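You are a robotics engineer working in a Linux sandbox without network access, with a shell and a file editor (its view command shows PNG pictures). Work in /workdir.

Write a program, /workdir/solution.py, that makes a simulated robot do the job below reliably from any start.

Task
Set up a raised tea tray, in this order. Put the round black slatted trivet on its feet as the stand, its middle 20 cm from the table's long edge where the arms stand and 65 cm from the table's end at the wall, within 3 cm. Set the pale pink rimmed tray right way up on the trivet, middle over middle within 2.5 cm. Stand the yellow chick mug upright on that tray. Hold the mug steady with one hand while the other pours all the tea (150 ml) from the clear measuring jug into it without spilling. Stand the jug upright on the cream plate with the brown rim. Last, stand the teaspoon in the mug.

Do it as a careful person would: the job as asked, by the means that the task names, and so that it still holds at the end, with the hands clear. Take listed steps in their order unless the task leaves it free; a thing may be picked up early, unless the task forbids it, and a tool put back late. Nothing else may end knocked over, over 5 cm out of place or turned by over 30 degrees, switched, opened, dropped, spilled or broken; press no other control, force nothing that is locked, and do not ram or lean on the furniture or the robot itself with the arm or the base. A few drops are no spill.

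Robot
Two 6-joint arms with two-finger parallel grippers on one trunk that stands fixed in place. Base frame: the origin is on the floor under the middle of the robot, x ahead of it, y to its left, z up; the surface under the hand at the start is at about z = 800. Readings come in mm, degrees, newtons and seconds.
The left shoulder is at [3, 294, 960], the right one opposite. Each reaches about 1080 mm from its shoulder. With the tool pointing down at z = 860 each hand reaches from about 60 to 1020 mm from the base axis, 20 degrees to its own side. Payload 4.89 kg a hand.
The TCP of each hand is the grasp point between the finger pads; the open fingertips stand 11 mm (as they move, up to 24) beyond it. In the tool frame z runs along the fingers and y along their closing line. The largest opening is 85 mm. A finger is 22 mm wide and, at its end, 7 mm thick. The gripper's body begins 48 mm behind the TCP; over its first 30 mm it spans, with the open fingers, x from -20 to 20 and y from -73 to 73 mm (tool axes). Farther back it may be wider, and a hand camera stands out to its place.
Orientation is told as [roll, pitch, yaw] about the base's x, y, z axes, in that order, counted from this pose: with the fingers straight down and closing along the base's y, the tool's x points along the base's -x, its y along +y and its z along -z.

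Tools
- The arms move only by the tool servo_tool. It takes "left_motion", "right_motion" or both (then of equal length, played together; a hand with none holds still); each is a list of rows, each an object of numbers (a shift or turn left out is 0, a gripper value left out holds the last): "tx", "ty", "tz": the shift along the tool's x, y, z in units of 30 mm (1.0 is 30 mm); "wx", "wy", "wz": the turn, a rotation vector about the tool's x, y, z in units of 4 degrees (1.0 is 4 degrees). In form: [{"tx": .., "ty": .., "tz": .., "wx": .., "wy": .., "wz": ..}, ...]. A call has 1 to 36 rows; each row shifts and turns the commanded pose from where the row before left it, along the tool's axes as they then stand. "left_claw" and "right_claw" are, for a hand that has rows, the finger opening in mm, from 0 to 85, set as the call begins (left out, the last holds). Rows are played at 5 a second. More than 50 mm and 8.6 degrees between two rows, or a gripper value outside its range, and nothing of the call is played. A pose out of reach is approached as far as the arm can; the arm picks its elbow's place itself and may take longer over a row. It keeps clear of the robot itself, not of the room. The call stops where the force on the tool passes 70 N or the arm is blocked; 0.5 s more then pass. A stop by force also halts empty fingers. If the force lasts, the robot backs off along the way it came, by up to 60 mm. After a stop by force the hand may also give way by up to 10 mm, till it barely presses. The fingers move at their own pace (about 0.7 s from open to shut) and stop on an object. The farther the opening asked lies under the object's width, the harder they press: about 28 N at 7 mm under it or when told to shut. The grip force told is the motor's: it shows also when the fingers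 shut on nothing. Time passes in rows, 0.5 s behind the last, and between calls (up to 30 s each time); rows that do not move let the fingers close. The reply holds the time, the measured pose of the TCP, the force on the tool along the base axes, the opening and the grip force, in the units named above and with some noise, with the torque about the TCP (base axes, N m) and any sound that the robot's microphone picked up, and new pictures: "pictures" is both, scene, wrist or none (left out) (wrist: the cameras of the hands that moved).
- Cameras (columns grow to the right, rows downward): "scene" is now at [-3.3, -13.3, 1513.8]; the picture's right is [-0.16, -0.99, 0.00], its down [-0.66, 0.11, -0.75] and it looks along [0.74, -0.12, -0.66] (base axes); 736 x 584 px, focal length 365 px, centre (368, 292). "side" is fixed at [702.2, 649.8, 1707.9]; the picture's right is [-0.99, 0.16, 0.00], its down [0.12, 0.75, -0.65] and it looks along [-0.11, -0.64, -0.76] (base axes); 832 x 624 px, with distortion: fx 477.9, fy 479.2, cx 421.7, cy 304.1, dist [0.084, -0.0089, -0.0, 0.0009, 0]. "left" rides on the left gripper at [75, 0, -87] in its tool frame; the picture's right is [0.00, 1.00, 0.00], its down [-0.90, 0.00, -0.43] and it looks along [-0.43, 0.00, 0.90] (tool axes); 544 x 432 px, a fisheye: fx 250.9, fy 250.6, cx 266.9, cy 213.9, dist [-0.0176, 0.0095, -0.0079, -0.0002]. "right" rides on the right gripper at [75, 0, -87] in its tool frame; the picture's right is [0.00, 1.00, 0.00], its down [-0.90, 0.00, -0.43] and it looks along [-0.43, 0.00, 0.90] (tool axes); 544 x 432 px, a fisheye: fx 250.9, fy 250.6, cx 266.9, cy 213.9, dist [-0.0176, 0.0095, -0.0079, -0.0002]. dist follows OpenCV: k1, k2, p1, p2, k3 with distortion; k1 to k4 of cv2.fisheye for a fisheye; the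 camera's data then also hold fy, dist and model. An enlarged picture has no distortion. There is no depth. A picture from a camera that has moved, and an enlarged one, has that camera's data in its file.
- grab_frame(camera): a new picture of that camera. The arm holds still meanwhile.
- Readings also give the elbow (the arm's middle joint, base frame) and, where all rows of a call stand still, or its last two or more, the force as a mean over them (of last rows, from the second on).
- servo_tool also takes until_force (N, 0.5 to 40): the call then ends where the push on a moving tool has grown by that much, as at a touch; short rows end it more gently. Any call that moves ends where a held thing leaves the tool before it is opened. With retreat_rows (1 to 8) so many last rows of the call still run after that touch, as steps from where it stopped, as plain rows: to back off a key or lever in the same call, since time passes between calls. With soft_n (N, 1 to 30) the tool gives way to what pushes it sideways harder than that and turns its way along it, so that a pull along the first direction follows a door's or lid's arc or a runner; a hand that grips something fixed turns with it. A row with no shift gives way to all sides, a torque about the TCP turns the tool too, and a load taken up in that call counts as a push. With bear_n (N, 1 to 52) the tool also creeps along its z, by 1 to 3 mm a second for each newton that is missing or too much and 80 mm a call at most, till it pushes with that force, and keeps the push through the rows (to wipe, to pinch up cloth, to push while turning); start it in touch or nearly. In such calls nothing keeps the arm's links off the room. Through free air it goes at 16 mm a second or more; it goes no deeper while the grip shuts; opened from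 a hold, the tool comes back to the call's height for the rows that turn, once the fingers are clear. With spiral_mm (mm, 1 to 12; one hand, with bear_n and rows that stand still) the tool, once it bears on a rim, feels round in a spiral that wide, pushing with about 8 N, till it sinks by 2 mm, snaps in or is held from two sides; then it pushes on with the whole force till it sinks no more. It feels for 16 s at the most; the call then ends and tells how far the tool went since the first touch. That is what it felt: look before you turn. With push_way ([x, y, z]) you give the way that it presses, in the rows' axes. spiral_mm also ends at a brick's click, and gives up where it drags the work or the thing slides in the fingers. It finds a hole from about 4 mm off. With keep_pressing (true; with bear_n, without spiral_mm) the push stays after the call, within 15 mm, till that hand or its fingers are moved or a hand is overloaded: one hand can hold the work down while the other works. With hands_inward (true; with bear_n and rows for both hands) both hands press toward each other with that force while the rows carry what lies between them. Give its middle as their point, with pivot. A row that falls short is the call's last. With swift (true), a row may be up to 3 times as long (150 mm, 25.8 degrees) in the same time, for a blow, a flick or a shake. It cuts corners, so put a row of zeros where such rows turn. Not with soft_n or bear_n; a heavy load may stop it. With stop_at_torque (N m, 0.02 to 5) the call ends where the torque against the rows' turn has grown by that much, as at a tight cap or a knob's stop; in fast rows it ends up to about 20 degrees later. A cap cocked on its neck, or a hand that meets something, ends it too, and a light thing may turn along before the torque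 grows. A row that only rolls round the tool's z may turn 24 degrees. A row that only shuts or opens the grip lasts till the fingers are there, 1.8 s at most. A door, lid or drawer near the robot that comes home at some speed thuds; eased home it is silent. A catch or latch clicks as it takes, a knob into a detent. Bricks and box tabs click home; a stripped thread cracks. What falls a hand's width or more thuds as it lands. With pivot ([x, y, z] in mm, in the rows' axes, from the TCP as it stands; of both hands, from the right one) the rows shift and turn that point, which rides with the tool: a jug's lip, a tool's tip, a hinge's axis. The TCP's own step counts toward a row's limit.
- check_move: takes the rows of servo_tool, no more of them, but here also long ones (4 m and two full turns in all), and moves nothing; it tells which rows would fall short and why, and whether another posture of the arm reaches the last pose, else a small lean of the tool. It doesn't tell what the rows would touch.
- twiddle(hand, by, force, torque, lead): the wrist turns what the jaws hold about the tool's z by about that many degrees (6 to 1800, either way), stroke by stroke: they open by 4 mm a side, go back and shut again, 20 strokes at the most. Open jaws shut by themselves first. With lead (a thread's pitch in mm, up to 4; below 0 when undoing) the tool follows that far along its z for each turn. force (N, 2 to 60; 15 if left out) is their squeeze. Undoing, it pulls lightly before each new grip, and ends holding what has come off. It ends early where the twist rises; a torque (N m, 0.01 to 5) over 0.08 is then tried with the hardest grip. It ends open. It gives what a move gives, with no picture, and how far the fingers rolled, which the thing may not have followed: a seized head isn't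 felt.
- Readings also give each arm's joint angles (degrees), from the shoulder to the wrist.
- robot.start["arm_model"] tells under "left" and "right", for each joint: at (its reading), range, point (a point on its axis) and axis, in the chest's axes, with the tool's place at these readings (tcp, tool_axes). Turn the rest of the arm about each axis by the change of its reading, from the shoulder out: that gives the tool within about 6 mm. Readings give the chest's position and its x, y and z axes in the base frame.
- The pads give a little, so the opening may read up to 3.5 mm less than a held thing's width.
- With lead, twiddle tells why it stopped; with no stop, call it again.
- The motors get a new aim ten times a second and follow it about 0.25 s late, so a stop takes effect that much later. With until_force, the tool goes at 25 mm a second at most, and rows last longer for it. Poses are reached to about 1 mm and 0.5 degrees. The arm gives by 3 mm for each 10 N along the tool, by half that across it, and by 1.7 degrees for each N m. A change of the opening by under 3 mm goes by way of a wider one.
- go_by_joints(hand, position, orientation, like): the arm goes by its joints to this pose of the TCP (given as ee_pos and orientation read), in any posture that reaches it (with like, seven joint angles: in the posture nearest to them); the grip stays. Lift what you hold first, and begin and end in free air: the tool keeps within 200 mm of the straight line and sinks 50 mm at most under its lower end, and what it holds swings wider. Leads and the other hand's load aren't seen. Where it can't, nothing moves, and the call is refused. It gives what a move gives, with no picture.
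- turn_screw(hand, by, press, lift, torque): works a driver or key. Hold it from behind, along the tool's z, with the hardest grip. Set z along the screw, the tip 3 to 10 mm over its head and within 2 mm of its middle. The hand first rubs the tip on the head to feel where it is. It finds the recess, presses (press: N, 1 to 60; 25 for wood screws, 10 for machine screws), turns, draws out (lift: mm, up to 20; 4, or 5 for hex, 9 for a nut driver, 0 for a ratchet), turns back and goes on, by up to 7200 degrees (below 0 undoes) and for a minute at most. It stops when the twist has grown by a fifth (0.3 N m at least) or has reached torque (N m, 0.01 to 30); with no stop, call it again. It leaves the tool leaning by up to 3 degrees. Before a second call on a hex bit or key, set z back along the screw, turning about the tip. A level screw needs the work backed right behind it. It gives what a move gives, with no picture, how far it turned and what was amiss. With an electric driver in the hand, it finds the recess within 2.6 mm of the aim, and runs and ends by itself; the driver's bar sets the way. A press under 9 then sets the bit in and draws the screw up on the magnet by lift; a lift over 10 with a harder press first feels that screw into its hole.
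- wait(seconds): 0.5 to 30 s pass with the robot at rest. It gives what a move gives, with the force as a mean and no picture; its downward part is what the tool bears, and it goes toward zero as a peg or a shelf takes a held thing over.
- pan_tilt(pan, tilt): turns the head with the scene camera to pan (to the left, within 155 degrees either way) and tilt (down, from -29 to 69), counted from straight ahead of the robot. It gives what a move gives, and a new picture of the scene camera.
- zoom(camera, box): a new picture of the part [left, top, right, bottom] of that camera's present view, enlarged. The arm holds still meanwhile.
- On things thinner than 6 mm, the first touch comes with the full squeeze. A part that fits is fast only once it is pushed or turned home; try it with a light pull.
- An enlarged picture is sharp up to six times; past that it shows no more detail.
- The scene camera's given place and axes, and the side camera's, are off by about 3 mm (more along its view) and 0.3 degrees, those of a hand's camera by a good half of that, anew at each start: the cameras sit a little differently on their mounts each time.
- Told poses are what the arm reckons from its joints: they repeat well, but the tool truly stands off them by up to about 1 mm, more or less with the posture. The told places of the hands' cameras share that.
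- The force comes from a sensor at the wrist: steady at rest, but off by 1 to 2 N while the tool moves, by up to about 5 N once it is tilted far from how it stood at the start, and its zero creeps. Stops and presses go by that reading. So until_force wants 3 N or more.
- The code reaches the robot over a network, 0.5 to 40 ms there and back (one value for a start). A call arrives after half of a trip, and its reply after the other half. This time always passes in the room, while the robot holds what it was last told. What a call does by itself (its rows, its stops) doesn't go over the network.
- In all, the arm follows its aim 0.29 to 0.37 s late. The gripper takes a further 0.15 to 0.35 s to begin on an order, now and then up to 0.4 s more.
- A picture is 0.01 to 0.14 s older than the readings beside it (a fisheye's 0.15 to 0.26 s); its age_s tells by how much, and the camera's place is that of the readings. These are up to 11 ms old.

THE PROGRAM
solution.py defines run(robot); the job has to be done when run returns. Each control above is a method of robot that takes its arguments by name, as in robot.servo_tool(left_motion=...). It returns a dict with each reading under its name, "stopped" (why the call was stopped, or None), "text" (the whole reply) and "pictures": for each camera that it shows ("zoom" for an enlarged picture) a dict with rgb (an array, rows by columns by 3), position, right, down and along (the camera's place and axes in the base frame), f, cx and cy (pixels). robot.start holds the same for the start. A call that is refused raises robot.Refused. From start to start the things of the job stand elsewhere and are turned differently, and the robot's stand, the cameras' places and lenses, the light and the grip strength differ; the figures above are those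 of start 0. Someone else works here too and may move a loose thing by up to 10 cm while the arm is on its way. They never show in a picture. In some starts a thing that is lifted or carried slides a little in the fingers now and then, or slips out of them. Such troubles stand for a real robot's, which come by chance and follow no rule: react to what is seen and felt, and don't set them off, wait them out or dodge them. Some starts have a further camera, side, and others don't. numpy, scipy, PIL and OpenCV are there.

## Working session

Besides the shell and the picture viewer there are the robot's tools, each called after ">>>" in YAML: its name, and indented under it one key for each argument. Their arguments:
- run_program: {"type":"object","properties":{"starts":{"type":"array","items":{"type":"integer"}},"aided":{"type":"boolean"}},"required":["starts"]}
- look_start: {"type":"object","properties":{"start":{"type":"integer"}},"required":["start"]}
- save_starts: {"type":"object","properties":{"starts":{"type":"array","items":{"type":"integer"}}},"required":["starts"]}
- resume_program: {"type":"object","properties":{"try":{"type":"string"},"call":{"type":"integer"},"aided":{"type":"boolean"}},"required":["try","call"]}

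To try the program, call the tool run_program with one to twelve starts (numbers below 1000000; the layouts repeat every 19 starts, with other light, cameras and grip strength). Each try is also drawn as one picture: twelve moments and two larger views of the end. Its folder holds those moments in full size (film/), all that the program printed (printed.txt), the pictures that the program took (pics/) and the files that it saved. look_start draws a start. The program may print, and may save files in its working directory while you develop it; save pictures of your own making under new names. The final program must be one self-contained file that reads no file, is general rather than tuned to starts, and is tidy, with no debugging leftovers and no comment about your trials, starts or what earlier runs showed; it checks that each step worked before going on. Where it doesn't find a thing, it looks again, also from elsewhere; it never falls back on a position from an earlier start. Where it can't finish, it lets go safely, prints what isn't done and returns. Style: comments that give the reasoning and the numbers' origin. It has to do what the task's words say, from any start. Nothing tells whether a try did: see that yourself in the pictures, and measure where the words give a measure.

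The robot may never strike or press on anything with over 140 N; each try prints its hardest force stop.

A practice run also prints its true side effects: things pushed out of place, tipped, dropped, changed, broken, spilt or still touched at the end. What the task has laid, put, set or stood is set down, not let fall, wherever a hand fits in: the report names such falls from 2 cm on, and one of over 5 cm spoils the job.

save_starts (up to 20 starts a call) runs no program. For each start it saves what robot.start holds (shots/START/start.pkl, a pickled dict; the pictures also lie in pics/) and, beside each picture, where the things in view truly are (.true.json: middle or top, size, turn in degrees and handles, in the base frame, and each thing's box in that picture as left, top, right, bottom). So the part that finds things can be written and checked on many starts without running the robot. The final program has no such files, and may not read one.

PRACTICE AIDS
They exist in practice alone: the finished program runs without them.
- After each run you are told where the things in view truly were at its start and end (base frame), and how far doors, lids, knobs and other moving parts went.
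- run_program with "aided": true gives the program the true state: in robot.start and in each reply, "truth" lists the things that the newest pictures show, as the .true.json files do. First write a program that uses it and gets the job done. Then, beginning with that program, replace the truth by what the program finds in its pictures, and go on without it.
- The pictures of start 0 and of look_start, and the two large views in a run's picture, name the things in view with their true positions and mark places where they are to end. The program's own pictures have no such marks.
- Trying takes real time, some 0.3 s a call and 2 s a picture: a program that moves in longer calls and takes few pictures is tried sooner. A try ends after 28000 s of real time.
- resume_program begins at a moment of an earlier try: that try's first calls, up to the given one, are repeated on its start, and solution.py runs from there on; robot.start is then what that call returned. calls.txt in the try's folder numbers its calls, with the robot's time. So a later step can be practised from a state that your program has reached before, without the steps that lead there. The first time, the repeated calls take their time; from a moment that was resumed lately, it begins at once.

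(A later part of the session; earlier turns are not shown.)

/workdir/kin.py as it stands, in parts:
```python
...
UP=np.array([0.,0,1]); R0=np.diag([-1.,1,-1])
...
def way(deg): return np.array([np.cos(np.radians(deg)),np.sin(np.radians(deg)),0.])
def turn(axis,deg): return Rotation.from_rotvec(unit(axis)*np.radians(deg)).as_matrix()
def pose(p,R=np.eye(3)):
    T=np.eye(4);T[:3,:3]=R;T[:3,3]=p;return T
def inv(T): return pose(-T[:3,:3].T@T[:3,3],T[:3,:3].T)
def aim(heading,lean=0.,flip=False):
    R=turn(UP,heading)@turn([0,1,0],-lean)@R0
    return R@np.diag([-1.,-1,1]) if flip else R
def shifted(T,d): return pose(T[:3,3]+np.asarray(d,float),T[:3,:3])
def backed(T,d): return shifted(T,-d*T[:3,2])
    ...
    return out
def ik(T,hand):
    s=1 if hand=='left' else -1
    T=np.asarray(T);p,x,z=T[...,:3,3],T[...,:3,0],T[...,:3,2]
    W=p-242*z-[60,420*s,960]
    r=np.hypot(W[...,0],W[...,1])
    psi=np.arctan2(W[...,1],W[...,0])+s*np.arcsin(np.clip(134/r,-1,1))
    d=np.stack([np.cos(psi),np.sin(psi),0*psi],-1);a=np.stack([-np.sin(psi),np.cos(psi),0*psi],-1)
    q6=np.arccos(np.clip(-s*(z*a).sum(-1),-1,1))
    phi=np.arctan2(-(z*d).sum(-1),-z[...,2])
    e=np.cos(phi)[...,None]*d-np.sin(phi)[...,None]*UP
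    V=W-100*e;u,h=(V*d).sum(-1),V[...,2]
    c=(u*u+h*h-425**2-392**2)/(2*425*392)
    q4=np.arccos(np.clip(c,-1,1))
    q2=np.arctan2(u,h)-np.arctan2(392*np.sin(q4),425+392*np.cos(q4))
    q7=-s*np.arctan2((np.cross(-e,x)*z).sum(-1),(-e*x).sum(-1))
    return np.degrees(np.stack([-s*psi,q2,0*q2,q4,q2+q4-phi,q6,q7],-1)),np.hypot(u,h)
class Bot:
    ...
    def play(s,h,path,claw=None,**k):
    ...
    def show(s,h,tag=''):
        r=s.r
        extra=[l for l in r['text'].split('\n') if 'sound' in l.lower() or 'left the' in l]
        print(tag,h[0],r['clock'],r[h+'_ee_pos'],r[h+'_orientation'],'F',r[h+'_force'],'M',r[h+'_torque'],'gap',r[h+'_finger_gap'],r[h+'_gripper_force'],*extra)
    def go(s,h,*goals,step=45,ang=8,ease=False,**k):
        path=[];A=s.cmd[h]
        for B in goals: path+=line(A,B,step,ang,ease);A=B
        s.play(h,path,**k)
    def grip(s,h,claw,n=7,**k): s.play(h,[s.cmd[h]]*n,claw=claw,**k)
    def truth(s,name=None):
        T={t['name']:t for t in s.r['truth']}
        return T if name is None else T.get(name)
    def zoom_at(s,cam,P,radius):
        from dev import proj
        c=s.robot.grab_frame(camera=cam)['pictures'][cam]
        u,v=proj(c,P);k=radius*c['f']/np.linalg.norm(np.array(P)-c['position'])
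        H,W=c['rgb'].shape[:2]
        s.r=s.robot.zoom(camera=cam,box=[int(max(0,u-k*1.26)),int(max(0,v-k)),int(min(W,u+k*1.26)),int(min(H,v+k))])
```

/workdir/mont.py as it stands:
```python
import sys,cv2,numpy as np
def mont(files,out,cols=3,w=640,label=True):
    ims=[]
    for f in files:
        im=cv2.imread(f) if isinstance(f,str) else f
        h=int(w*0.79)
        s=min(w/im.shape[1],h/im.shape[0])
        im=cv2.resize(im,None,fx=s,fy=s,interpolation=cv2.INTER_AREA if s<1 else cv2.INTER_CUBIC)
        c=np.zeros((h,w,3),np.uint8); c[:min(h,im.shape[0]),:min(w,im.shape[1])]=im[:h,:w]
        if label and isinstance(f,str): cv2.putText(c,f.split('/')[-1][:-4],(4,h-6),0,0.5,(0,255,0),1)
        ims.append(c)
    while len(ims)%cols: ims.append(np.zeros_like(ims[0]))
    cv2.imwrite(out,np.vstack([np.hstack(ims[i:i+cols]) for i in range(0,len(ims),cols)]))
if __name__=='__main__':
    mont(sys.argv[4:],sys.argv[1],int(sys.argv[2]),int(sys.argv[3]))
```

View /workdir/view/a.png

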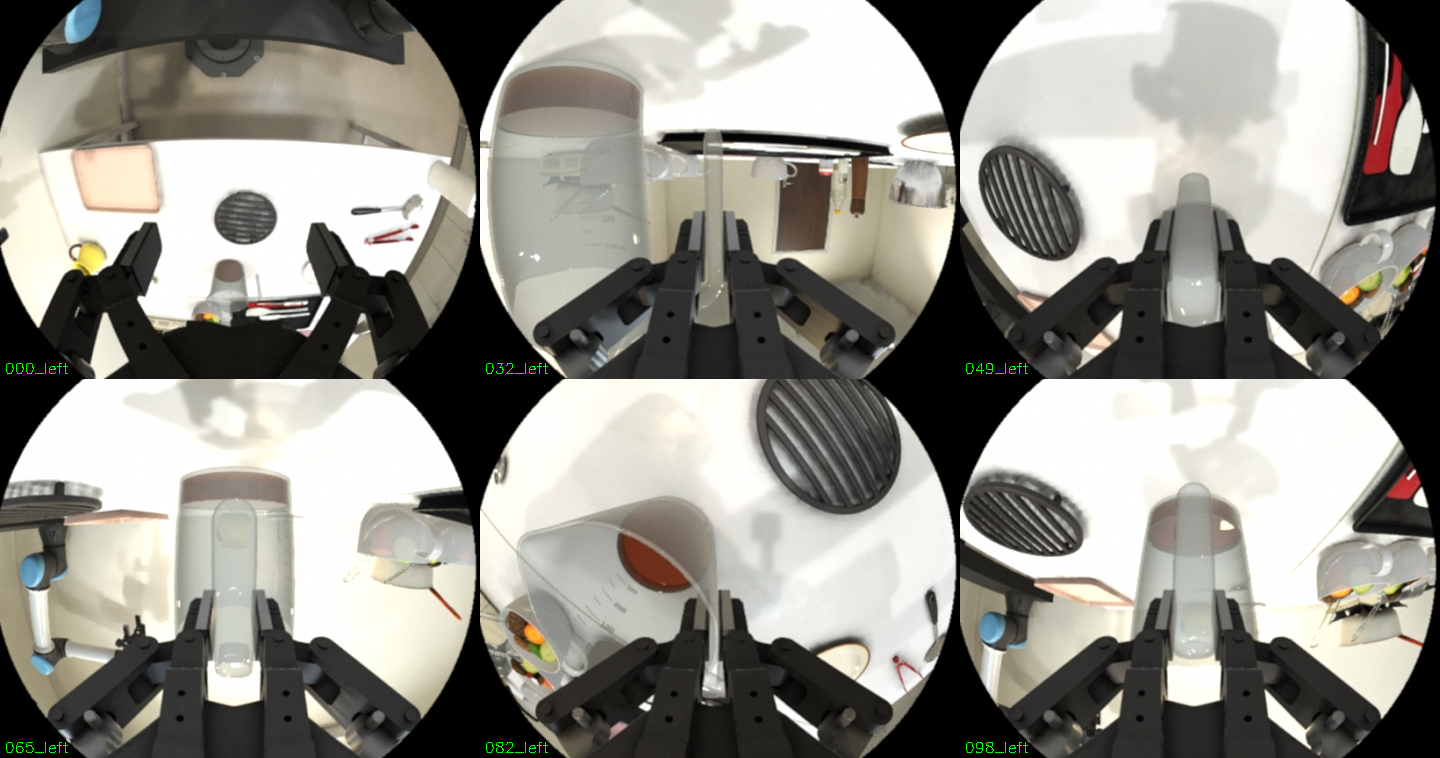

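```bash
cd /workdir; tail -12 runs/004_start9/calls.txt; cat > solution.py <<'E'
import sys; sys.path.insert(0,'/workdir')
from kin import *
def run(robot):
    b=Bot(robot); T=b.truth()
    def tr(n):
        t=b.truth(n); print('   TRUTH',n,t and {k:t[k] for k in('centre','yaw','tilt','foot_top_z')})
    G=b.cmd['left']
    for dz in range(10,130,10):
        b.go('left',shifted(G,[0,0,dz]),step=10);tr('measuring jug')
    for i in range(5):
        b.r=robot.wait(seconds=2);b.show('left');tr('measuring jug')
E
```

```text
48 79.0 s grab_frame
49 81.8 s servo_tool
50 85.0 s servo_tool
51 86.3 s servo_tool
52 88.5 s servo_tool
53 91.1 s servo_tool
54 91.2 s grab_frame
55 93.5 s servo_tool
56 94.2 s servo_tool
57 94.2 s grab_frame
58 99.7 s wait
59 99.7 s grab_frame
```

>>> resume_program:
  try: "004_start9"
  call: 54
  aided: true

```text
start 9: the program ran to its end; ended at 115 s after 17 calls; force stops 0; side effects: spilled 3 ml or g; something was spilt; picture: runs/006_start9/film.png
truly, at the start (base frame, mm): trivet middle [657.0, 91.0, 809.0], turned 82.0 degrees; back table top [740.0, 134.0, 800.0], turned 90.0 degrees; small tray middle [535.0, -295.0, 810.0], turned 90.0 degrees; chick mug middle [828.0, -500.0, 857.0], turned -58.0 degrees; measuring jug middle [868.0, 57.0, 872.0], turned 88.0 degrees; side plate middle [884.0, 390.0, 809.0], turned 66.0 degrees; teaspoon middle [904.0, -261.0, 807.0], turned 21.0 degrees
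truly, at the end (base frame, mm): trivet middle [661.0, 90.0, 809.0], turned 82.0 degrees; back table top [740.0, 134.0, 800.0], turned 90.0 degrees; small tray middle [631.0, 22.0, 828.0], turned 90.0 degrees; chick mug middle [638.0, -4.0, 878.0], turned -10.0 degrees; measuring jug middle [858.0, 92.0, 872.0], turned 124.0 degrees; side plate middle [884.0, 390.0, 809.0], turned 66.0 degrees; teaspoon middle [904.0, -261.0, 807.0], turned 21.0 degrees; spatula middle [1097.0, 239.0, 809.0], turned 86.0 degrees; carrot piece middle [1089.0, -46.0, 852.0], turned -152.0 degrees; shiitake mushroom middle [1086.0, -77.0, 870.0], turned 58.0 degrees; courgette piece middle [1121.0, -25.0, 857.0], turned -27.0 degrees; shiitake mushroom middle [1116.0, -14.0, 827.0], turned -58.0 degrees; probe thermometer middle [1080.0, 260.0, 813.0], turned 86.0 degrees; vegetable cup middle [1116.0, -32.0, 838.0], turned 92.0 degrees; spatula middle [1149.0, 249.0, 810.0], turned 88.0 degrees; thermometer button middle [1085.0, 343.0, 820.0], slid to -0.0 (shut 0.0, open 2.0)
truly, parts that move: lamp head turns from -30 (shut) to 50 (open) degrees: -0.4 at the start, -0.4 to -0.4 on the way, -0.4 at the end; lamp button slides from 0 (shut) to 2 (open) mm: -0 at the start, -0 to -0 on the way, -0 at the end; thermometer button slides from 0 (shut) to 2 (open) mm: -0 at the start, -0 to -0 on the way, -0 at the end
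e 6.4 
 l 97.6 [871.6, 135.0, 985.4] [-0.3, -45.3, -91.9] F [2.7, -0.5, 0.3] M [0.05, 0.26, -0.28] gap 0.0 25.4 stopped in row 1 (left hand): the held thing left the tool; the commanded pose is now the measured one
   TRUTH measuring jug {'centre': [858.0, 92.0, 872.0], 'yaw': 124.0, 'tilt': 0, 'foot_top_z': [800.0, 945.0]}
 l 98.7 [871.3, 134.8, 1001.0] [-0.3, -45.3, -91.9] F [2.5, -0.3, 0.0] M [0.01, 0.23, -0.27] gap 0.0 25.4
   TRUTH measuring jug {'centre': [858.0, 92.0, 872.0], 'yaw': 124.0, 'tilt': 0, 'foot_top_z': [800.0, 945.0]}
 l 99.6 [871.5, 134.8, 1011.7] [-0.3, -45.3, -91.9] F [2.0, -0.1, 0.1] M [0.01, 0.19, -0.22] gap 0.0 25.2
   TRUTH measuring jug {'centre': [858.0, 92.0, 872.0], 'yaw': 124.0, 'tilt': 0, 'foot_top_z': [800.0, 945.0]}
 l 100.5 [871.2, 134.8, 1021.0] [-0.2, -45.3, -91.9] F [2.2, -0.1, 0.2] M [0.0, 0.21, -0.25] gap 0.0 25.6
   TRUTH measuring jug {'centre': [858.0, 92.0, 872.0], 'yaw': 124.0, 'tilt': 0, 'foot_top_z': [800.0, 945.0]}
 l 101.4 [871.3, 134.8, 1031.3] [-0.3, -45.3, -91.9] F [2.4, -0.1, 0.1] M [-0.02, 0.21, -0.25] gap 0.0 25.6
   TRUTH measuring jug {'centre': [858.0, 92.0, 872.0], 'yaw': 124.0, 'tilt': 0, 'foot_top_z': [800.0, 945.0]}
 l 102.3 [871.2, 134.7, 1040.9] [-0.3, -45.3, -91.9] F [2.2, 0.2, 0.3] M [0.0, 0.21, -0.23] gap 0.0 25.8
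   TRUTH measuring jug {'centre': [858.0, 92.0, 872.0], 'yaw': 124.0, 'tilt': 0, 'foot_top_z': [800.0, 945.0]}
 l 104.8 [871.2, 134.7, 1041.2] [-0.3, -45.3, -91.9] F [2.2, -0.2, 0.2] M [0.03, 0.2, -0.23] gap 0.0 25.0
   TRUTH measuring jug {'centre': [858.0, 92.0, 872.0], 'yaw': 124.0, 'tilt': 0, 'foot_top_z': [800.0, 945.0]}
 l 107.3 [871.2, 134.7, 1041.2] [-0.3, -45.3, -91.9] F [2.4, -0.4, 0.2] M [0.04, 0.22, -0.25] gap 0.0 25.5
   TRUTH measuring jug {'centre': [858.0, 92.0, 872.0], 'yaw': 124.0, 'tilt': 0, 'foot_top_z': [800.0, 945.0]}
 l 109.8 [871.2, 134.7, 1041.2] [-0.3, -45.3, -91.9] F [2.6, -0.3, 0.4] M [0.06, 0.23, -0.27] gap 0.0 25.8
   TRUTH measuring jug {'centre': [858.0, 92.0, 872.0], 'yaw': 124.0, 'tilt': 0, 'foot_top_z': [800.0, 945.0]}
 l 112.3 [871.2, 134.7, 1041.2] [-0.3, -45.3, -91.9] F [2.7, 0.0, 0.4] M [0.03, 0.25, -0.28] gap 0.0 25.2
   TRUTH measuring jug {'centre': [858.0, 92.0, 872.0], 'yaw': 124.0, 'tilt': 0, 'foot_top_z': [800.0, 945.0]}
 l 114.8 [871.2, 134.7, 1041.2] [-0.3, -45.3, -91.9] F [2.5, -0.2, 0.3] M [0.04, 0.23, -0.26] gap 0.0 25.7
   TRUTH measuring jug {'centre': [858.0, 92.0, 872.0], 'yaw': 124.0, 'tilt': 0, 'foot_top_z': [800.0, 945.0]}
```

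```bash
cd /workdir; cut -c1-150 runs/006_start9/printed.txt | head -16
```

```text
 l 92.1 [870.7, 134.1, 931.6] [-0.4, -44.9, -91.8] F [2.1, -0.2, -2.4] M [0.29, 0.21, -0.24] gap 21.6 34.6
   TRUTH measuring jug {'centre': [868.0, 57.0, 882.0], 'yaw': 88.0, 'tilt': 0, 'foot_top_z': [809.0, 955.0]}
 l 93.0 [870.8, 135.2, 941.8] [-0.5, -45.1, -91.8] F [2.4, -0.2, -2.6] M [0.3, 0.22, -0.25] gap 21.6 34.7
   TRUTH measuring jug {'centre': [868.0, 58.0, 893.0], 'yaw': 88.0, 'tilt': 0, 'foot_top_z': [820.0, 965.0]}
 l 93.9 [871.1, 135.0, 951.7] [-0.5, -45.1, -91.8] F [2.2, -0.5, -2.9] M [0.31, 0.21, -0.24] gap 21.6 34.3
   TRUTH measuring jug {'centre': [868.0, 57.0, 902.0], 'yaw': 88.0, 'tilt': 0, 'foot_top_z': [830.0, 975.0]}
 l 94.8 [871.3, 135.1, 962.4] [-0.4, -45.1, -91.8] F [2.4, 0.5, -3.0] M [0.21, 0.22, -0.25] gap 21.6 34.8
   TRUTH measuring jug {'centre': [868.0, 57.0, 913.0], 'yaw': 88.0, 'tilt': 0, 'foot_top_z': [840.0, 986.0]}
 l 95.7 [871.0, 134.8, 971.5] [-0.5, -45.1, -91.8] F [2.1, -0.2, -2.9] M [0.29, 0.2, -0.24] gap 21.6 35.1
   TRUTH measuring jug {'centre': [868.0, 57.0, 922.0], 'yaw': 88.0, 'tilt': 0, 'foot_top_z': [849.0, 995.0]}
 l 96.7 [871.6, 135.0, 982.4] [-0.2, -45.3, -91.9] F [2.3, -0.2, -0.2] M [-0.02, 0.22, -0.25] gap 0.0 16.8
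   TRUTH measuring jug {'centre': [859.0, 92.0, 880.0], 'yaw': 114.0, 'tilt': 4, 'foot_top_z': [801.0, 959.0]}
STOP stopped in row 1 (left hand): the held thing left the tool; the commanded pose is now the measured one 6.4 
 l 97.6 [871.6, 135.0, 985.4] [-0.3, -45.3, -91.9] F [2.7, -0.5, 0.3] M [0.05, 0.26, -0.28] gap 0.0 25.4 stopped in row 1 (left hand): the held thing 
   TRUTH measuring jug {'centre': [858.0, 92.0, 872.0], 'yaw': 124.0, 'tilt': 0, 'foot_top_z': [800.0, 945.0]}
 l 98.7 [871.3, 134.8, 1001.0] [-0.3, -45.3, -91.9] F [2.5, -0.3, 0.0] M [0.01, 0.23, -0.27] gap 0.0 25.4
```

```bash
cd /workdir; cat > solution.py <<'E'
import sys; sys.path.insert(0,'/workdir')
from kin import *
def run(robot):
    b=Bot(robot); T=b.truth()
    def tr(n):
        t=b.truth(n); print('   TRUTH',n,t and {k:t[k] for k in('centre','yaw','tilt','foot_top_z')})
    b.r=robot.grab_frame(camera='side')
    t=b.truth('measuring jug');y=t['yaw'];u=way(y);j=np.array(t['centre'])-15.5*u;j[2]=800
    G=pose(j+96*u+[0,0,104],aim(y-90,88,True)); print(ik(G,'left'))
    b.go('left',pose([600,300,1100],aim(90)),pose([600,300,1100],aim(170)),shifted(backed(G,70),[0,0,150]),claw=36)
    print(b.r['left_joint angles'])
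    b.go('left',backed(G,70),step=30,pictures='wrist')
    b.go('left',G,step=10)
    b.grip('left',0,pictures='both');tr('measuring jug')
    for dz in range(20,170,10):
        b.go('left',shifted(G,[0,0,dz]),step=10);tr('measuring jug')
    for i in range(2):
        b.r=robot.wait(seconds=2);b.show('left');tr('measuring jug')
    b.grip('left',None,2,pictures='both')
E
```

```text
(no output)
```

>>> resume_program:
  try: "004_start9"
  call: 49
  aided: true

```text
start 9: the program ran to its end; ended at 118 s after 23 calls; force stops 0; side effects: none; picture: runs/007_start9/film.png
truly, at the start (base frame, mm): trivet middle [657.0, 91.0, 809.0], turned 82.0 degrees; back table top [740.0, 134.0, 800.0], turned 90.0 degrees; small tray middle [535.0, -295.0, 810.0], turned 90.0 degrees; chick mug middle [828.0, -500.0, 857.0], turned -58.0 degrees; measuring jug middle [868.0, 57.0, 872.0], turned 88.0 degrees; side plate middle [884.0, 390.0, 809.0], turned 66.0 degrees; teaspoon middle [904.0, -261.0, 807.0], turned 21.0 degrees
truly, at the end (base frame, mm): trivet middle [661.0, 90.0, 809.0], turned 82.0 degrees; back table top [740.0, 134.0, 800.0], turned 90.0 degrees; small tray middle [631.0, 22.0, 828.0], turned 90.0 degrees; chick mug middle [638.0, -4.0, 878.0], turned -10.0 degrees; measuring jug middle [868.0, 57.0, 872.0], turned 88.0 degrees; side plate middle [884.0, 390.0, 809.0], turned 66.0 degrees; teaspoon middle [904.0, -261.0, 807.0], turned 21.0 degrees; spatula middle [1097.0, 239.0, 809.0], turned 86.0 degrees; carrot piece middle [1089.0, -46.0, 852.0], turned -152.0 degrees; shiitake mushroom middle [1086.0, -77.0, 870.0], turned 58.0 degrees; courgette piece middle [1121.0, -25.0, 857.0], turned -27.0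 degrees; probe thermometer middle [1080.0, 260.0, 813.0], turned 86.0 degrees; shiitake mushroom middle [1116.0, -14.0, 827.0], turned -58.0 degrees; vegetable cup middle [1116.0, -32.0, 838.0], turned 92.0 degrees; spatula middle [1149.0, 249.0, 810.0], turned 88.0 degrees; thermometer button middle [1085.0, 343.0, 820.0], slid to -0.0 (shut 0.0, open 2.0)
truly, parts that move: lamp head turns from -30 (shut) to 50 (open) degrees: -0.4 at the start, -0.4 to -0.4 on the way, -0.4 at the end; lamp button slides from 0 (shut) to 2 (open) mm: -0 at the start, -0 to -0 on the way, -0 at the end; thermometer button slides from 0 (shut) to 2 (open) mm: -0 at the start, -0 to -0 on the way, -0 at the end
 measuring jug {'centre': [868.0, 57.0, 872.0], 'yaw': 88.0, 'tilt': 0, 'foot_top_z': [800.0, 945.0]}
STOP None 18.4 
 l 104.4 [856.6, 148.6, 990.3] [-44.2, 82.4, 132.2] F [3.2, 0.6, 1.3] M [-0.05, 0.14, -0.1] gap 0.0 26.4
   TRUTH measuring jug {'centre': [868.0, 57.0, 872.0], 'yaw': 88.0, 'tilt': 0, 'foot_top_z': [800.0, 945.0]}
STOP None 15.3 
 l 105.5 [861.0, 144.9, 995.0] [-52.6, 83.5, 124.3] F [3.1, 0.7, 0.9] M [-0.04, 0.08, -0.1] gap 0.0 25.7
   TRUTH measuring jug {'centre': [868.0, 57.0, 872.0], 'yaw': 88.0, 'tilt': 0, 'foot_top_z': [800.0, 945.0]}
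STOP None 15.3 
 l 106.6 [864.1, 143.1, 1001.5] [-59.7, 84.2, 117.8] F [3.3, 0.3, 1.2] M [-0.04, 0.1, -0.03] gap 0.0 26.2
   TRUTH measuring jug {'centre': [868.0, 57.0, 872.0], 'yaw': 88.0, 'tilt': 0, 'foot_top_z': [800.0, 945.0]}
STOP None 16.2 
 l 107.7 [866.4, 141.1, 1008.8] [-63.9, 84.5, 113.6] F [3.2, 0.0, 1.2] M [-0.05, 0.12, 0.02] gap 0.0 25.8
   TRUTH measuring jug {'centre': [868.0, 57.0, 872.0], 'yaw': 88.0, 'tilt': 0, 'foot_top_z': [800.0, 945.0]}
STOP None 16.5 
 l 108.8 [868.2, 140.0, 1017.9] [-68.5, 84.7, 109.0] F [3.3, -0.4, 1.1] M [-0.04, 0.09, 0.06] gap 0.0 26.5
   TRUTH measuring jug {'centre': [868.0, 57.0, 872.0], 'yaw': 88.0, 'tilt': 0, 'foot_top_z': [800.0, 945.0]}
STOP None 18.6 
 l 109.8 [868.7, 138.9, 1025.6] [-73.6, 84.9, 104.0] F [3.1, 0.2, 1.2] M [-0.04, 0.1, -0.02] gap 0.0 25.8
   TRUTH measuring jug {'centre': [868.0, 57.0, 872.0], 'yaw': 88.0, 'tilt': 0, 'foot_top_z': [800.0, 945.0]}
STOP None 19.0 
 l 110.9 [869.9, 139.2, 1035.1] [-73.3, 84.9, 104.7] F [3.6, 0.1, 1.0] M [-0.05, 0.07, -0.02] gap 0.0 26.2
   TRUTH measuring jug {'centre': [868.0, 57.0, 872.0], 'yaw': 88.0, 'tilt': 0, 'foot_top_z': [800.0, 945.0]}
STOP None 18.8 
 l 112.0 [869.7, 138.1, 1045.2] [-73.6, 84.9, 104.4] F [3.5, 0.4, 0.8] M [-0.03, 0.04, -0.06] gap 0.0 26.1
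   TRUTH measuring jug {'centre': [868.0, 57.0, 872.0], 'yaw': 88.0, 'tilt': 0, 'foot_top_z': [800.0, 945.0]}
 l 114.5 [869.7, 138.1, 1045.1] [-73.6, 84.9, 104.4] F [3.0, 0.3, 0.9] M [-0.04, 0.05, -0.04] gap 0.0 25.7
   TRUTH measuring jug {'centre': [868.0, 57.0, 872.0], 'yaw': 88.0, 'tilt': 0, 'foot_top_z': [800.0, 945.0]}
 l 117.0 [869.7, 138.1, 1045.1] [-73.6, 84.9, 104.4] F [3.2, 0.4, 0.7] M [-0.04, 0.01, -0.05] gap 0.0 25.8
   TRUTH measuring jug {'centre': [868.0, 57.0, 872.0], 'yaw': 88.0, 'tilt': 0, 'foot_top_z': [800.0, 945.0]}
 l 118.1 [869.7, 138.1, 1045.1] [-73.6, 84.9, 104.4] F [3.4, 0.2, 1.6] M [-0.04, 0.14, -0.02] gap 0.0 25.2
```

```bash
cd /workdir; cut -c1-170 runs/007_start9/printed.txt | head -12
```

```text
(array([  13.47031308,   65.96577925,    0.        ,   78.9014797 ,
        232.82653478,  101.4632309 , -179.59426364]), np.float64(631.2122266864491))
STOP None 164.2 
 l 88.1 [675.1, 241.9, 1083.4] [-2.0, 32.8, 170.8] F [0.5, 0.8, 1.9] M [-0.12, 0.19, -0.05] gap 36.4 0.0
[3.7, 6.5, 0.0, 106.0, 145.3, 89.0, 175.4]
STOP None 220.5 
 l 89.0 [685.9, 236.1, 1068.1] [-2.7, 37.2, 169.9] F [1.2, 0.4, 1.4] M [-0.06, 0.22, -0.02] gap 36.4 0.0
STOP None 247.1 
 l 90.3 [699.9, 230.3, 1056.4] [-3.2, 41.2, 169.2] F [1.1, 0.3, 0.9] M [-0.06, 0.18, -0.01] gap 36.4 0.0
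 l 93.0 [699.9, 230.3, 1056.4] [-3.2, 41.2, 169.2] F [1.5, 0.4, 1.2] M [-0.06, 0.25, -0.03] gap 0.0 25.8
   TRUTH measuring jug {'centre': [868.0, 57.0, 872.0], 'yaw': 88.0, 'tilt': 0, 'foot_top_z': [800.0, 945.0]}
STOP None 216.9 
```

```bash
cd /workdir; python3 - <<'E'
s=open('kin.py').read()
s=s.replace("def ik(T,hand):","def ik(T,hand,br=1):")
s=s.replace("q6=np.arccos(np.clip(-s*(z*a).sum(-1),-1,1))","q6=br*np.arccos(np.clip(-s*(z*a).sum(-1),-1,1))")
s=s.replace("phi=np.arctan2(-(z*d).sum(-1),-z[...,2])","phi=np.arctan2(-(z*d).sum(-1),-z[...,2])+(br<0)*np.pi")
s+='''
    def joints(s,h,T,br):
        q=ik(T,h,br)[0]
        s.r=s.robot.go_by_joints(hand=h,position=T[:3,3].tolist(),orientation=Rotation.from_matrix(T[:3,:3]@R0.T).as_euler('xyz',degrees=True).tolist(),like=q.tolist())
        s.cmd[h]=T; print(np.round(q),s.r[h+'_joint angles'],s.r['stopped']);s.show(h)
'''
open('kin.py','w').write(s)
E
cat > solution.py <<'E'
import sys; sys.path.insert(0,'/workdir')
from kin import *
def run(robot):
    b=Bot(robot); T=b.truth()
    def tr(n):
        t=b.truth(n); print('   TRUTH',n,t and {k:t[k] for k in('centre','yaw','tilt','foot_top_z')})
    b.r=robot.grab_frame(camera='side')
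    t=b.truth('measuring jug');y=t['yaw'];u=way(y);j=np.array(t['centre'])-15.5*u;j[2]=800
    G=pose(j+96*u+[0,0,104],aim(y-90,90,True)); print(ik(G,'left',-1))
    b.go('left',pose([650,200,1150],aim(0,20)))
    b.joints('left',shifted(backed(G,70),[0,0,250]),-1)
    b.go('left',backed(G,70),step=30,pictures='wrist',claw=36)
    b.go('left',G,step=10)
    b.grip('left',0,pictures='both');tr('measuring jug')
    for dz in range(20,170,20):
        b.go('left',shifted(G,[0,0,dz]),step=10);tr('measuring jug')
    for i in range(2):
        b.r=robot.wait(seconds=2);b.show('left');tr('measuring jug')
    b.grip('left',None,2,pictures='both')
E
```

```text
(no output)
```

>>> resume_program:
  try: "004_start9"
  call: 49
  aided: true

```text
start 9: the program ran to its end; ended at 111 s after 17 calls; force stops 0; side effects: measuring jug is still touched; picture: runs/008_start9/film.png
truly, at the start (base frame, mm): trivet middle [657.0, 91.0, 809.0], turned 82.0 degrees; back table top [740.0, 134.0, 800.0], turned 90.0 degrees; small tray middle [535.0, -295.0, 810.0], turned 90.0 degrees; chick mug middle [828.0, -500.0, 857.0], turned -58.0 degrees; measuring jug middle [868.0, 57.0, 872.0], turned 88.0 degrees; side plate middle [884.0, 390.0, 809.0], turned 66.0 degrees; teaspoon middle [904.0, -261.0, 807.0], turned 21.0 degrees
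truly, at the end (base frame, mm): trivet middle [661.0, 90.0, 809.0], turned 82.0 degrees; back table top [740.0, 134.0, 800.0], turned 90.0 degrees; small tray middle [631.0, 22.0, 828.0], turned 90.0 degrees; chick mug middle [638.0, -4.0, 878.0], turned -10.0 degrees; measuring jug middle [874.0, 58.0, 1029.0], turned 86.0 degrees; side plate middle [884.0, 390.0, 809.0], turned 66.0 degrees; teaspoon middle [904.0, -261.0, 807.0], turned 21.0 degrees; spatula middle [1097.0, 239.0, 809.0], turned 86.0 degrees; carrot piece middle [1089.0, -46.0, 852.0], turned -152.0 degrees; shiitake mushroom middle [1086.0, -77.0, 870.0], turned 58.0 degrees; courgette piece middle [1121.0, -25.0, 857.0], turned -27.0 degrees; shiitake mushroom middle [1116.0, -14.0, 827.0], turned -58.0 degrees; probe thermometer middle [1080.0, 260.0, 813.0], turned 86.0 degrees; vegetable cup middle [1116.0, -32.0, 838.0], turned 92.0 degrees; spatula middle [1149.0, 249.0, 810.0], turned 88.0 degrees; thermometer button middle [1085.0, 343.0, 820.0], slid to -0.0 (shut 0.0, open 2.0)
truly, parts that move: thermometer button slides from 0 (shut) to 2 (open) mm: -0 at the start, -0 to -0 on the way, -0 at the end
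.9 0.0
 l 96.3 [870.7, 137.2, 904.3] [102.0, 89.1, -80.1] F [2.7, -1.0, 3.4] M [-0.6, 0.09, -0.05] gap 9.9 34.7
   TRUTH measuring jug {'centre': [874.0, 56.0, 873.0], 'yaw': 86.0, 'tilt': 0, 'foot_top_z': [800.0, 945.0]}
 l 97.4 [870.7, 137.3, 923.2] [-72.6, 89.7, 105.3] F [3.1, 0.1, -2.5] M [0.23, 0.0, 0.0] gap 9.6 34.8
   TRUTH measuring jug {'centre': [874.0, 58.0, 888.0], 'yaw': 86.0, 'tilt': 3, 'foot_top_z': [811.0, 965.0]}
 l 98.5 [871.1, 137.5, 943.7] [-35.2, 89.8, 142.8] F [3.3, 0.2, -2.1] M [0.24, 0.04, -0.03] gap 9.6 34.3
   TRUTH measuring jug {'centre': [874.0, 58.0, 909.0], 'yaw': 86.0, 'tilt': 2, 'foot_top_z': [832.0, 986.0]}
 l 99.6 [871.0, 137.3, 963.8] [-40.8, 89.8, 137.2] F [2.9, -0.1, -2.2] M [0.24, 0.02, 0.03] gap 9.6 34.9
   TRUTH measuring jug {'centre': [874.0, 58.0, 929.0], 'yaw': 86.0, 'tilt': 2, 'foot_top_z': [852.0, 1006.0]}
 l 100.7 [871.3, 137.5, 983.6] [-38.2, 89.8, 139.7] F [3.5, 0.3, -2.3] M [0.24, 0.01, -0.04] gap 9.6 34.9
   TRUTH measuring jug {'centre': [874.0, 58.0, 949.0], 'yaw': 86.0, 'tilt': 2, 'foot_top_z': [872.0, 1025.0]}
 l 101.8 [871.1, 137.4, 1003.3] [-36.9, 89.8, 141.1] F [2.9, 0.2, -2.7] M [0.22, -0.04, -0.02] gap 9.6 34.6
   TRUTH measuring jug {'centre': [874.0, 58.0, 968.0], 'yaw': 86.0, 'tilt': 3, 'foot_top_z': [892.0, 1045.0]}
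 l 102.9 [871.1, 137.3, 1023.5] [-35.3, 89.8, 142.6] F [3.0, 0.3, -2.2] M [0.25, 0.04, -0.03] gap 9.6 34.6
   TRUTH measuring jug {'centre': [874.0, 58.0, 988.0], 'yaw': 86.0, 'tilt': 3, 'foot_top_z': [912.0, 1065.0]}
 l 104.0 [871.2, 137.4, 1043.8] [-41.2, 89.8, 136.7] F [3.0, 0.5, -2.0] M [0.24, 0.06, -0.08] gap 9.6 35.0
   TRUTH measuring jug {'centre': [874.0, 58.0, 1009.0], 'yaw': 86.0, 'tilt': 3, 'foot_top_z': [932.0, 1086.0]}
 l 105.0 [871.2, 137.5, 1063.4] [-37.8, 89.8, 140.1] F [3.5, 0.7, -2.2] M [0.23, 0.03, -0.09] gap 9.6 34.8
   TRUTH measuring jug {'centre': [874.0, 58.0, 1028.0], 'yaw': 86.0, 'tilt': 3, 'foot_top_z': [951.0, 1105.0]}
 l 107.5 [871.3, 137.5, 1063.9] [-39.4, 89.8, 138.5] F [3.4, 0.3, -1.7] M [0.23, 0.11, -0.03] gap 9.6 35.1
   TRUTH measuring jug {'centre': [874.0, 58.0, 1029.0], 'yaw': 86.0, 'tilt': 3, 'foot_top_z': [952.0, 1105.0]}
 l 110.1 [871.3, 137.5, 1063.9] [-39.4, 89.8, 138.6] F [3.7, 0.1, -2.0] M [0.24, 0.06, 0.0] gap 9.6 34.8
   TRUTH measuring jug {'centre': [874.0, 58.0, 1029.0], 'yaw': 86.0, 'tilt': 3, 'foot_top_z': [952.0, 1105.0]}
 l 111.2 [871.3, 137.5, 1063.9] [-39.1, 89.8, 138.8] F [3.4, 0.7, -2.0] M [0.23, 0.06, -0.09] gap 9.6 35.1
```

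```bash
cd /workdir; cut -c1-150 runs/008_start9/printed.txt | head -40
```

```text
(array([ 1.34730347e+01,  4.71076082e+01,  0.00000000e+00,  8.16242193e+01,
        3.87318276e+01, -1.01473035e+02,  1.83269955e-15]), np.float64(618.7281517313482))
 l 84.1 [649.1, 199.6, 1149.3] [0.1, -19.8, 0.0] F [0.7, 0.6, 0.6] M [-0.11, 0.1, -0.02] gap 84.8 0.0
[  15.   24.    0.   80.   14. -103.    0.] [14.9, 23.8, 0.0, 80.2, 14.2, -102.9, -0.2] None
 l 88.8 [800.9, 139.8, 1154.3] [-148.5, 89.8, 29.4] F [2.7, 0.1, 0.8] M [-0.04, 0.02, 0.0] gap 84.8 0.0
 l 91.3 [800.9, 139.5, 904.4] [-146.4, 89.8, 31.6] F [3.4, -0.1, 1.4] M [-0.03, 0.11, 0.03] gap 36.4 0.0
 l 93.6 [870.8, 137.4, 903.9] [-143.6, 89.9, 34.3] F [2.0, 0.5, 1.5] M [-0.06, 0.09, -0.02] gap 35.9 0.0
 l 96.3 [870.7, 137.2, 904.3] [102.0, 89.1, -80.1] F [2.7, -1.0, 3.4] M [-0.6, 0.09, -0.05] gap 9.9 34.7
   TRUTH measuring jug {'centre': [874.0, 56.0, 873.0], 'yaw': 86.0, 'tilt': 0, 'foot_top_z': [800.0, 945.0]}
 l 97.4 [870.7, 137.3, 923.2] [-72.6, 89.7, 105.3] F [3.1, 0.1, -2.5] M [0.23, 0.0, 0.0] gap 9.6 34.8
   TRUTH measuring jug {'centre': [874.0, 58.0, 888.0], 'yaw': 86.0, 'tilt': 3, 'foot_top_z': [811.0, 965.0]}
 l 98.5 [871.1, 137.5, 943.7] [-35.2, 89.8, 142.8] F [3.3, 0.2, -2.1] M [0.24, 0.04, -0.03] gap 9.6 34.3
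   TRUTH measuring jug {'centre': [874.0, 58.0, 909.0], 'yaw': 86.0, 'tilt': 2, 'foot_top_z': [832.0, 986.0]}
 l 99.6 [871.0, 137.3, 963.8] [-40.8, 89.8, 137.2] F [2.9, -0.1, -2.2] M [0.24, 0.02, 0.03] gap 9.6 34.9
   TRUTH measuring jug {'centre': [874.0, 58.0, 929.0], 'yaw': 86.0, 'tilt': 2, 'foot_top_z': [852.0, 1006.0]}
 l 100.7 [871.3, 137.5, 983.6] [-38.2, 89.8, 139.7] F [3.5, 0.3, -2.3] M [0.24, 0.01, -0.04] gap 9.6 34.9
   TRUTH measuring jug {'centre': [874.0, 58.0, 949.0], 'yaw': 86.0, 'tilt': 2, 'foot_top_z': [872.0, 1025.0]}
 l 101.8 [871.1, 137.4, 1003.3] [-36.9, 89.8, 141.1] F [2.9, 0.2, -2.7] M [0.22, -0.04, -0.02] gap 9.6 34.6
   TRUTH measuring jug {'centre': [874.0, 58.0, 968.0], 'yaw': 86.0, 'tilt': 3, 'foot_top_z': [892.0, 1045.0]}
 l 102.9 [871.1, 137.3, 1023.5] [-35.3, 89.8, 142.6] F [3.0, 0.3, -2.2] M [0.25, 0.04, -0.03] gap 9.6 34.6
   TRUTH measuring jug {'centre': [874.0, 58.0, 988.0], 'yaw': 86.0, 'tilt': 3, 'foot_top_z': [912.0, 1065.0]}
 l 104.0 [871.2, 137.4, 1043.8] [-41.2, 89.8, 136.7] F [3.0, 0.5, -2.0] M [0.24, 0.06, -0.08] gap 9.6 35.0
   TRUTH measuring jug {'centre': [874.0, 58.0, 1009.0], 'yaw': 86.0, 'tilt': 3, 'foot_top_z': [932.0, 1086.0]}
 l 105.0 [871.2, 137.5, 1063.4] [-37.8, 89.8, 140.1] F [3.5, 0.7, -2.2] M [0.23, 0.03, -0.09] gap 9.6 34.8
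   TRUTH measuring jug {'centre': [874.0, 58.0, 1028.0], 'yaw': 86.0, 'tilt': 3, 'foot_top_z': [951.0, 1105.0]}
 l 107.5 [871.3, 137.5, 1063.9] [-39.4, 89.8, 138.5] F [3.4, 0.3, -1.7] M [0.23, 0.11, -0.03] gap 9.6 35.1
   TRUTH measuring jug {'centre': [874.0, 58.0, 1029.0], 'yaw': 86.0, 'tilt': 3, 'foot_top_z': [952.0, 1105.0]}
 l 110.1 [871.3, 137.5, 1063.9] [-39.4, 89.8, 138.6] F [3.7, 0.1, -2.0] M [0.24, 0.06, 0.0] gap 9.6 34.8
   TRUTH measuring jug {'centre': [874.0, 58.0, 1029.0], 'yaw': 86.0, 'tilt': 3, 'foot_top_z': [952.0, 1105.0]}
 l 111.2 [871.3, 137.5, 1063.9] [-39.1, 89.8, 138.8] F [3.4, 0.7, -2.0] M [0.23, 0.06, -0.09] gap 9.6 35.1
```

```bash
cd /workdir; cat > solution.py <<'E'
import sys; sys.path.insert(0,'/workdir')
from kin import *
def run(robot):
    b=Bot(robot); T=b.truth()
    def tr(n):
        t=b.truth(n); print('   TRUTH',n,t)
    b.r=robot.grab_frame(camera='side')
    t=b.truth('chick mug');m=np.array(t['centre'])-10*way(t['yaw'])-15*way(t['yaw']-90);m[2]=821;hd=t['yaw']-90
    G=pose(m+82*way(hd)+[0,0,72],aim(hd+180,50)); print(np.round(ik(G,'right')[0]))
    b.go('right',shifted(backed(G,60),[0,0,100]),backed(G,60),claw=45,pictures='wrist')
    b.go('right',G,step=10)
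    b.grip('right',0,pictures='both');b.r=robot.grab_frame(camera='side');tr('chick mug')
    t=b.truth('measuring jug');y=t['yaw'];u=way(y)
    L=b.cmd['left']
    J=pose(np.array(t['centre'])-15.5*u-[0,0,72],turn(UP,y+180)@turn([0,1,0],3))
    H=inv(J)@L
    sp=-90
    def P(th,back,up):
        R=turn(UP,sp)@turn([0,1,0],th)
        lip=m+[0,0,114+up]-back*way(sp)
        return pose(lip-R@[71,0,145],R)@H
    print(np.round(ik(P(0,60,170),'left',-1)[0]),np.round(ik(P(100,10,20),'left',-1)[0]))
    b.go('left',P(0,60,170),step=25,ease=True)
    b.play('left',[P(th,60-48*th/60,170-150*np.sin(np.radians(th*1.5))) for th in np.arange(3,61,3)],pictures='both')
    for a in range(60,105,9):
        b.play('left',[P(th,12,20) for th in np.arange(a+.5,a+9.1,.5)],pictures='both')
        b.r=robot.grab_frame(camera='right');b.show('right');tr('measuring jug')
    b.r=robot.wait(seconds=3);b.show('left');b.show('right')
    b.zoom_at('side',m+[0,0,150],150)
    b.play('left',[P(th,12,20) for th in np.arange(102,59,-3)]+[P(th,60-48*th/60,170-150*np.sin(np.radians(th*1.5))) for th in np.arange(57,-1,-3)],pictures='both')
    b.zoom_at('side',m+[0,0,150],150)
    tr('chick mug');tr('measuring jug')
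E
```

```text
(no output)
```

>>> resume_program:
  try: "008_start9"
  call: 66
  aided: true

```text
start 9: the program crashed; ended at 132 s after 9 calls; force stops 0; side effects: measuring jug tipped; chick mug is still touched; measuring jug is still touched; picture: runs/009_start9/film.png
truly, at the start (base frame, mm): trivet middle [657.0, 91.0, 809.0], turned 82.0 degrees; back table top [740.0, 134.0, 800.0], turned 90.0 degrees; small tray middle [535.0, -295.0, 810.0], turned 90.0 degrees; chick mug middle [828.0, -500.0, 857.0], turned -58.0 degrees; measuring jug middle [868.0, 57.0, 872.0], turned 88.0 degrees; side plate middle [884.0, 390.0, 809.0], turned 66.0 degrees; teaspoon middle [904.0, -261.0, 807.0], turned 21.0 degrees
truly, at the end (base frame, mm): trivet middle [661.0, 90.0, 809.0], turned 82.0 degrees; back table top [740.0, 134.0, 800.0], turned 90.0 degrees; small tray middle [631.0, 22.0, 828.0], turned 90.0 degrees; chick mug middle [633.0, 26.0, 878.0], turned -18.0 degrees; measuring jug middle [632.0, 125.0, 1012.0], turned 91.0 degrees; side plate middle [884.0, 390.0, 809.0], turned 66.0 degrees; teaspoon middle [904.0, -261.0, 807.0], turned 21.0 degrees
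truly, parts that move: thermometer button slides from 0 (shut) to 2 (open) mm: -0 at the start, -0 to -0 on the way, -0 at the end
[  4.  28.   0. 115. 159.  42. -69.]
 r 114.9 [607.8, -112.6, 932.9] [0.1, -50.0, 80.1] F [-1.7, -1.9, 1.8] M [-0.07, -0.18, -0.11] gap 44.7 0.0
 r 117.0 [615.4, -67.4, 893.6] [0.1, -50.3, 80.1] F [-1.9, -3.0, 2.5] M [-0.08, -0.21, -0.17] gap 45.2 0.5
STOP stopped in row 3 (right hand): the held thing left the tool; the commanded pose is now the measured one 1.6 
 r 118.6 [615.6, -67.1, 893.6] [0.1, -50.3, 80.1] F [-1.5, -2.4, 1.5] M [0.02, -0.17, -0.09] gap 0.0 28.3 stopped in row 3 (right hand): the held thing left the tool; the commanded pose is now the measured one
   TRUTH chick mug {'name': 'chick mug', 'centre': [633.0, 27.0, 878.0], 'size': [129.0, 139.0, 114.0], 'yaw': -17.0, 'tilt': 0, 'foot_top_z': [821.0, 935.0], 'handles': [[621.0, -35.0, 886.0]]}
[   9.    3.    0.  121.   34. -102.    3.] [  35.   16.    0.   97.   26. -124.  -99.]
 l 122.8 [621.0, 243.3, 1062.6] [86.6, 87.2, -90.4] F [2.4, -0.1, -2.1] M [0.24, 0.07, 0.07] gap 9.6 34.7
 l 127.5 [621.4, 147.1, 1082.6] [-92.8, 32.7, 90.3] F [2.9, 4.0, 2.1] M [0.21, 0.0, -0.02] gap 9.6 35.1
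 l 131.8 [621.6, 125.3, 1099.2] [-93.1, 23.9, 90.2] F [3.3, 0.6, -2.2] M [-0.05, 0.04, -0.05] gap 9.6 35.4
Traceback (most recent call last):
  File "solution.py", line 27, in run
    b.r=robot.grab_frame(camera='right');b.show('right');tr('measuring jug')
                                         ~~~~~~^^^^^^^^^
  File "/workdir/kin.py", line 64, in show
    print(tag,h[0],r['clock'],r[h+'_ee_pos'],r[h+'_orientation'],'F',r[h+'_force'],'M',r[h+'_torque'],'gap',r[h+'_finger_gap'],r[h+'_gripper_force'],*extra)
                   ~^^^^^^^^^
KeyError: 'clock'
```

```bash
cd /workdir; P=runs/009_start9/pics; ls $P/*.png; python3 mont.py view/a.png 4 480 $P/*.png
```

```text
runs/009_start9/pics/085_left.png
runs/009_start9/pics/085_scene.png
runs/009_start9/pics/086_side.png
runs/009_start9/pics/087_right.png
runs/009_start9/pics/089_right.png
runs/009_start9/pics/089_scene.png
runs/009_start9/pics/090_side.png
runs/009_start9/pics/092_left.png
runs/009_start9/pics/092_scene.png
runs/009_start9/pics/093_left.png
runs/009_start9/pics/093_scene.png
runs/009_start9/pics/094_right.png
```

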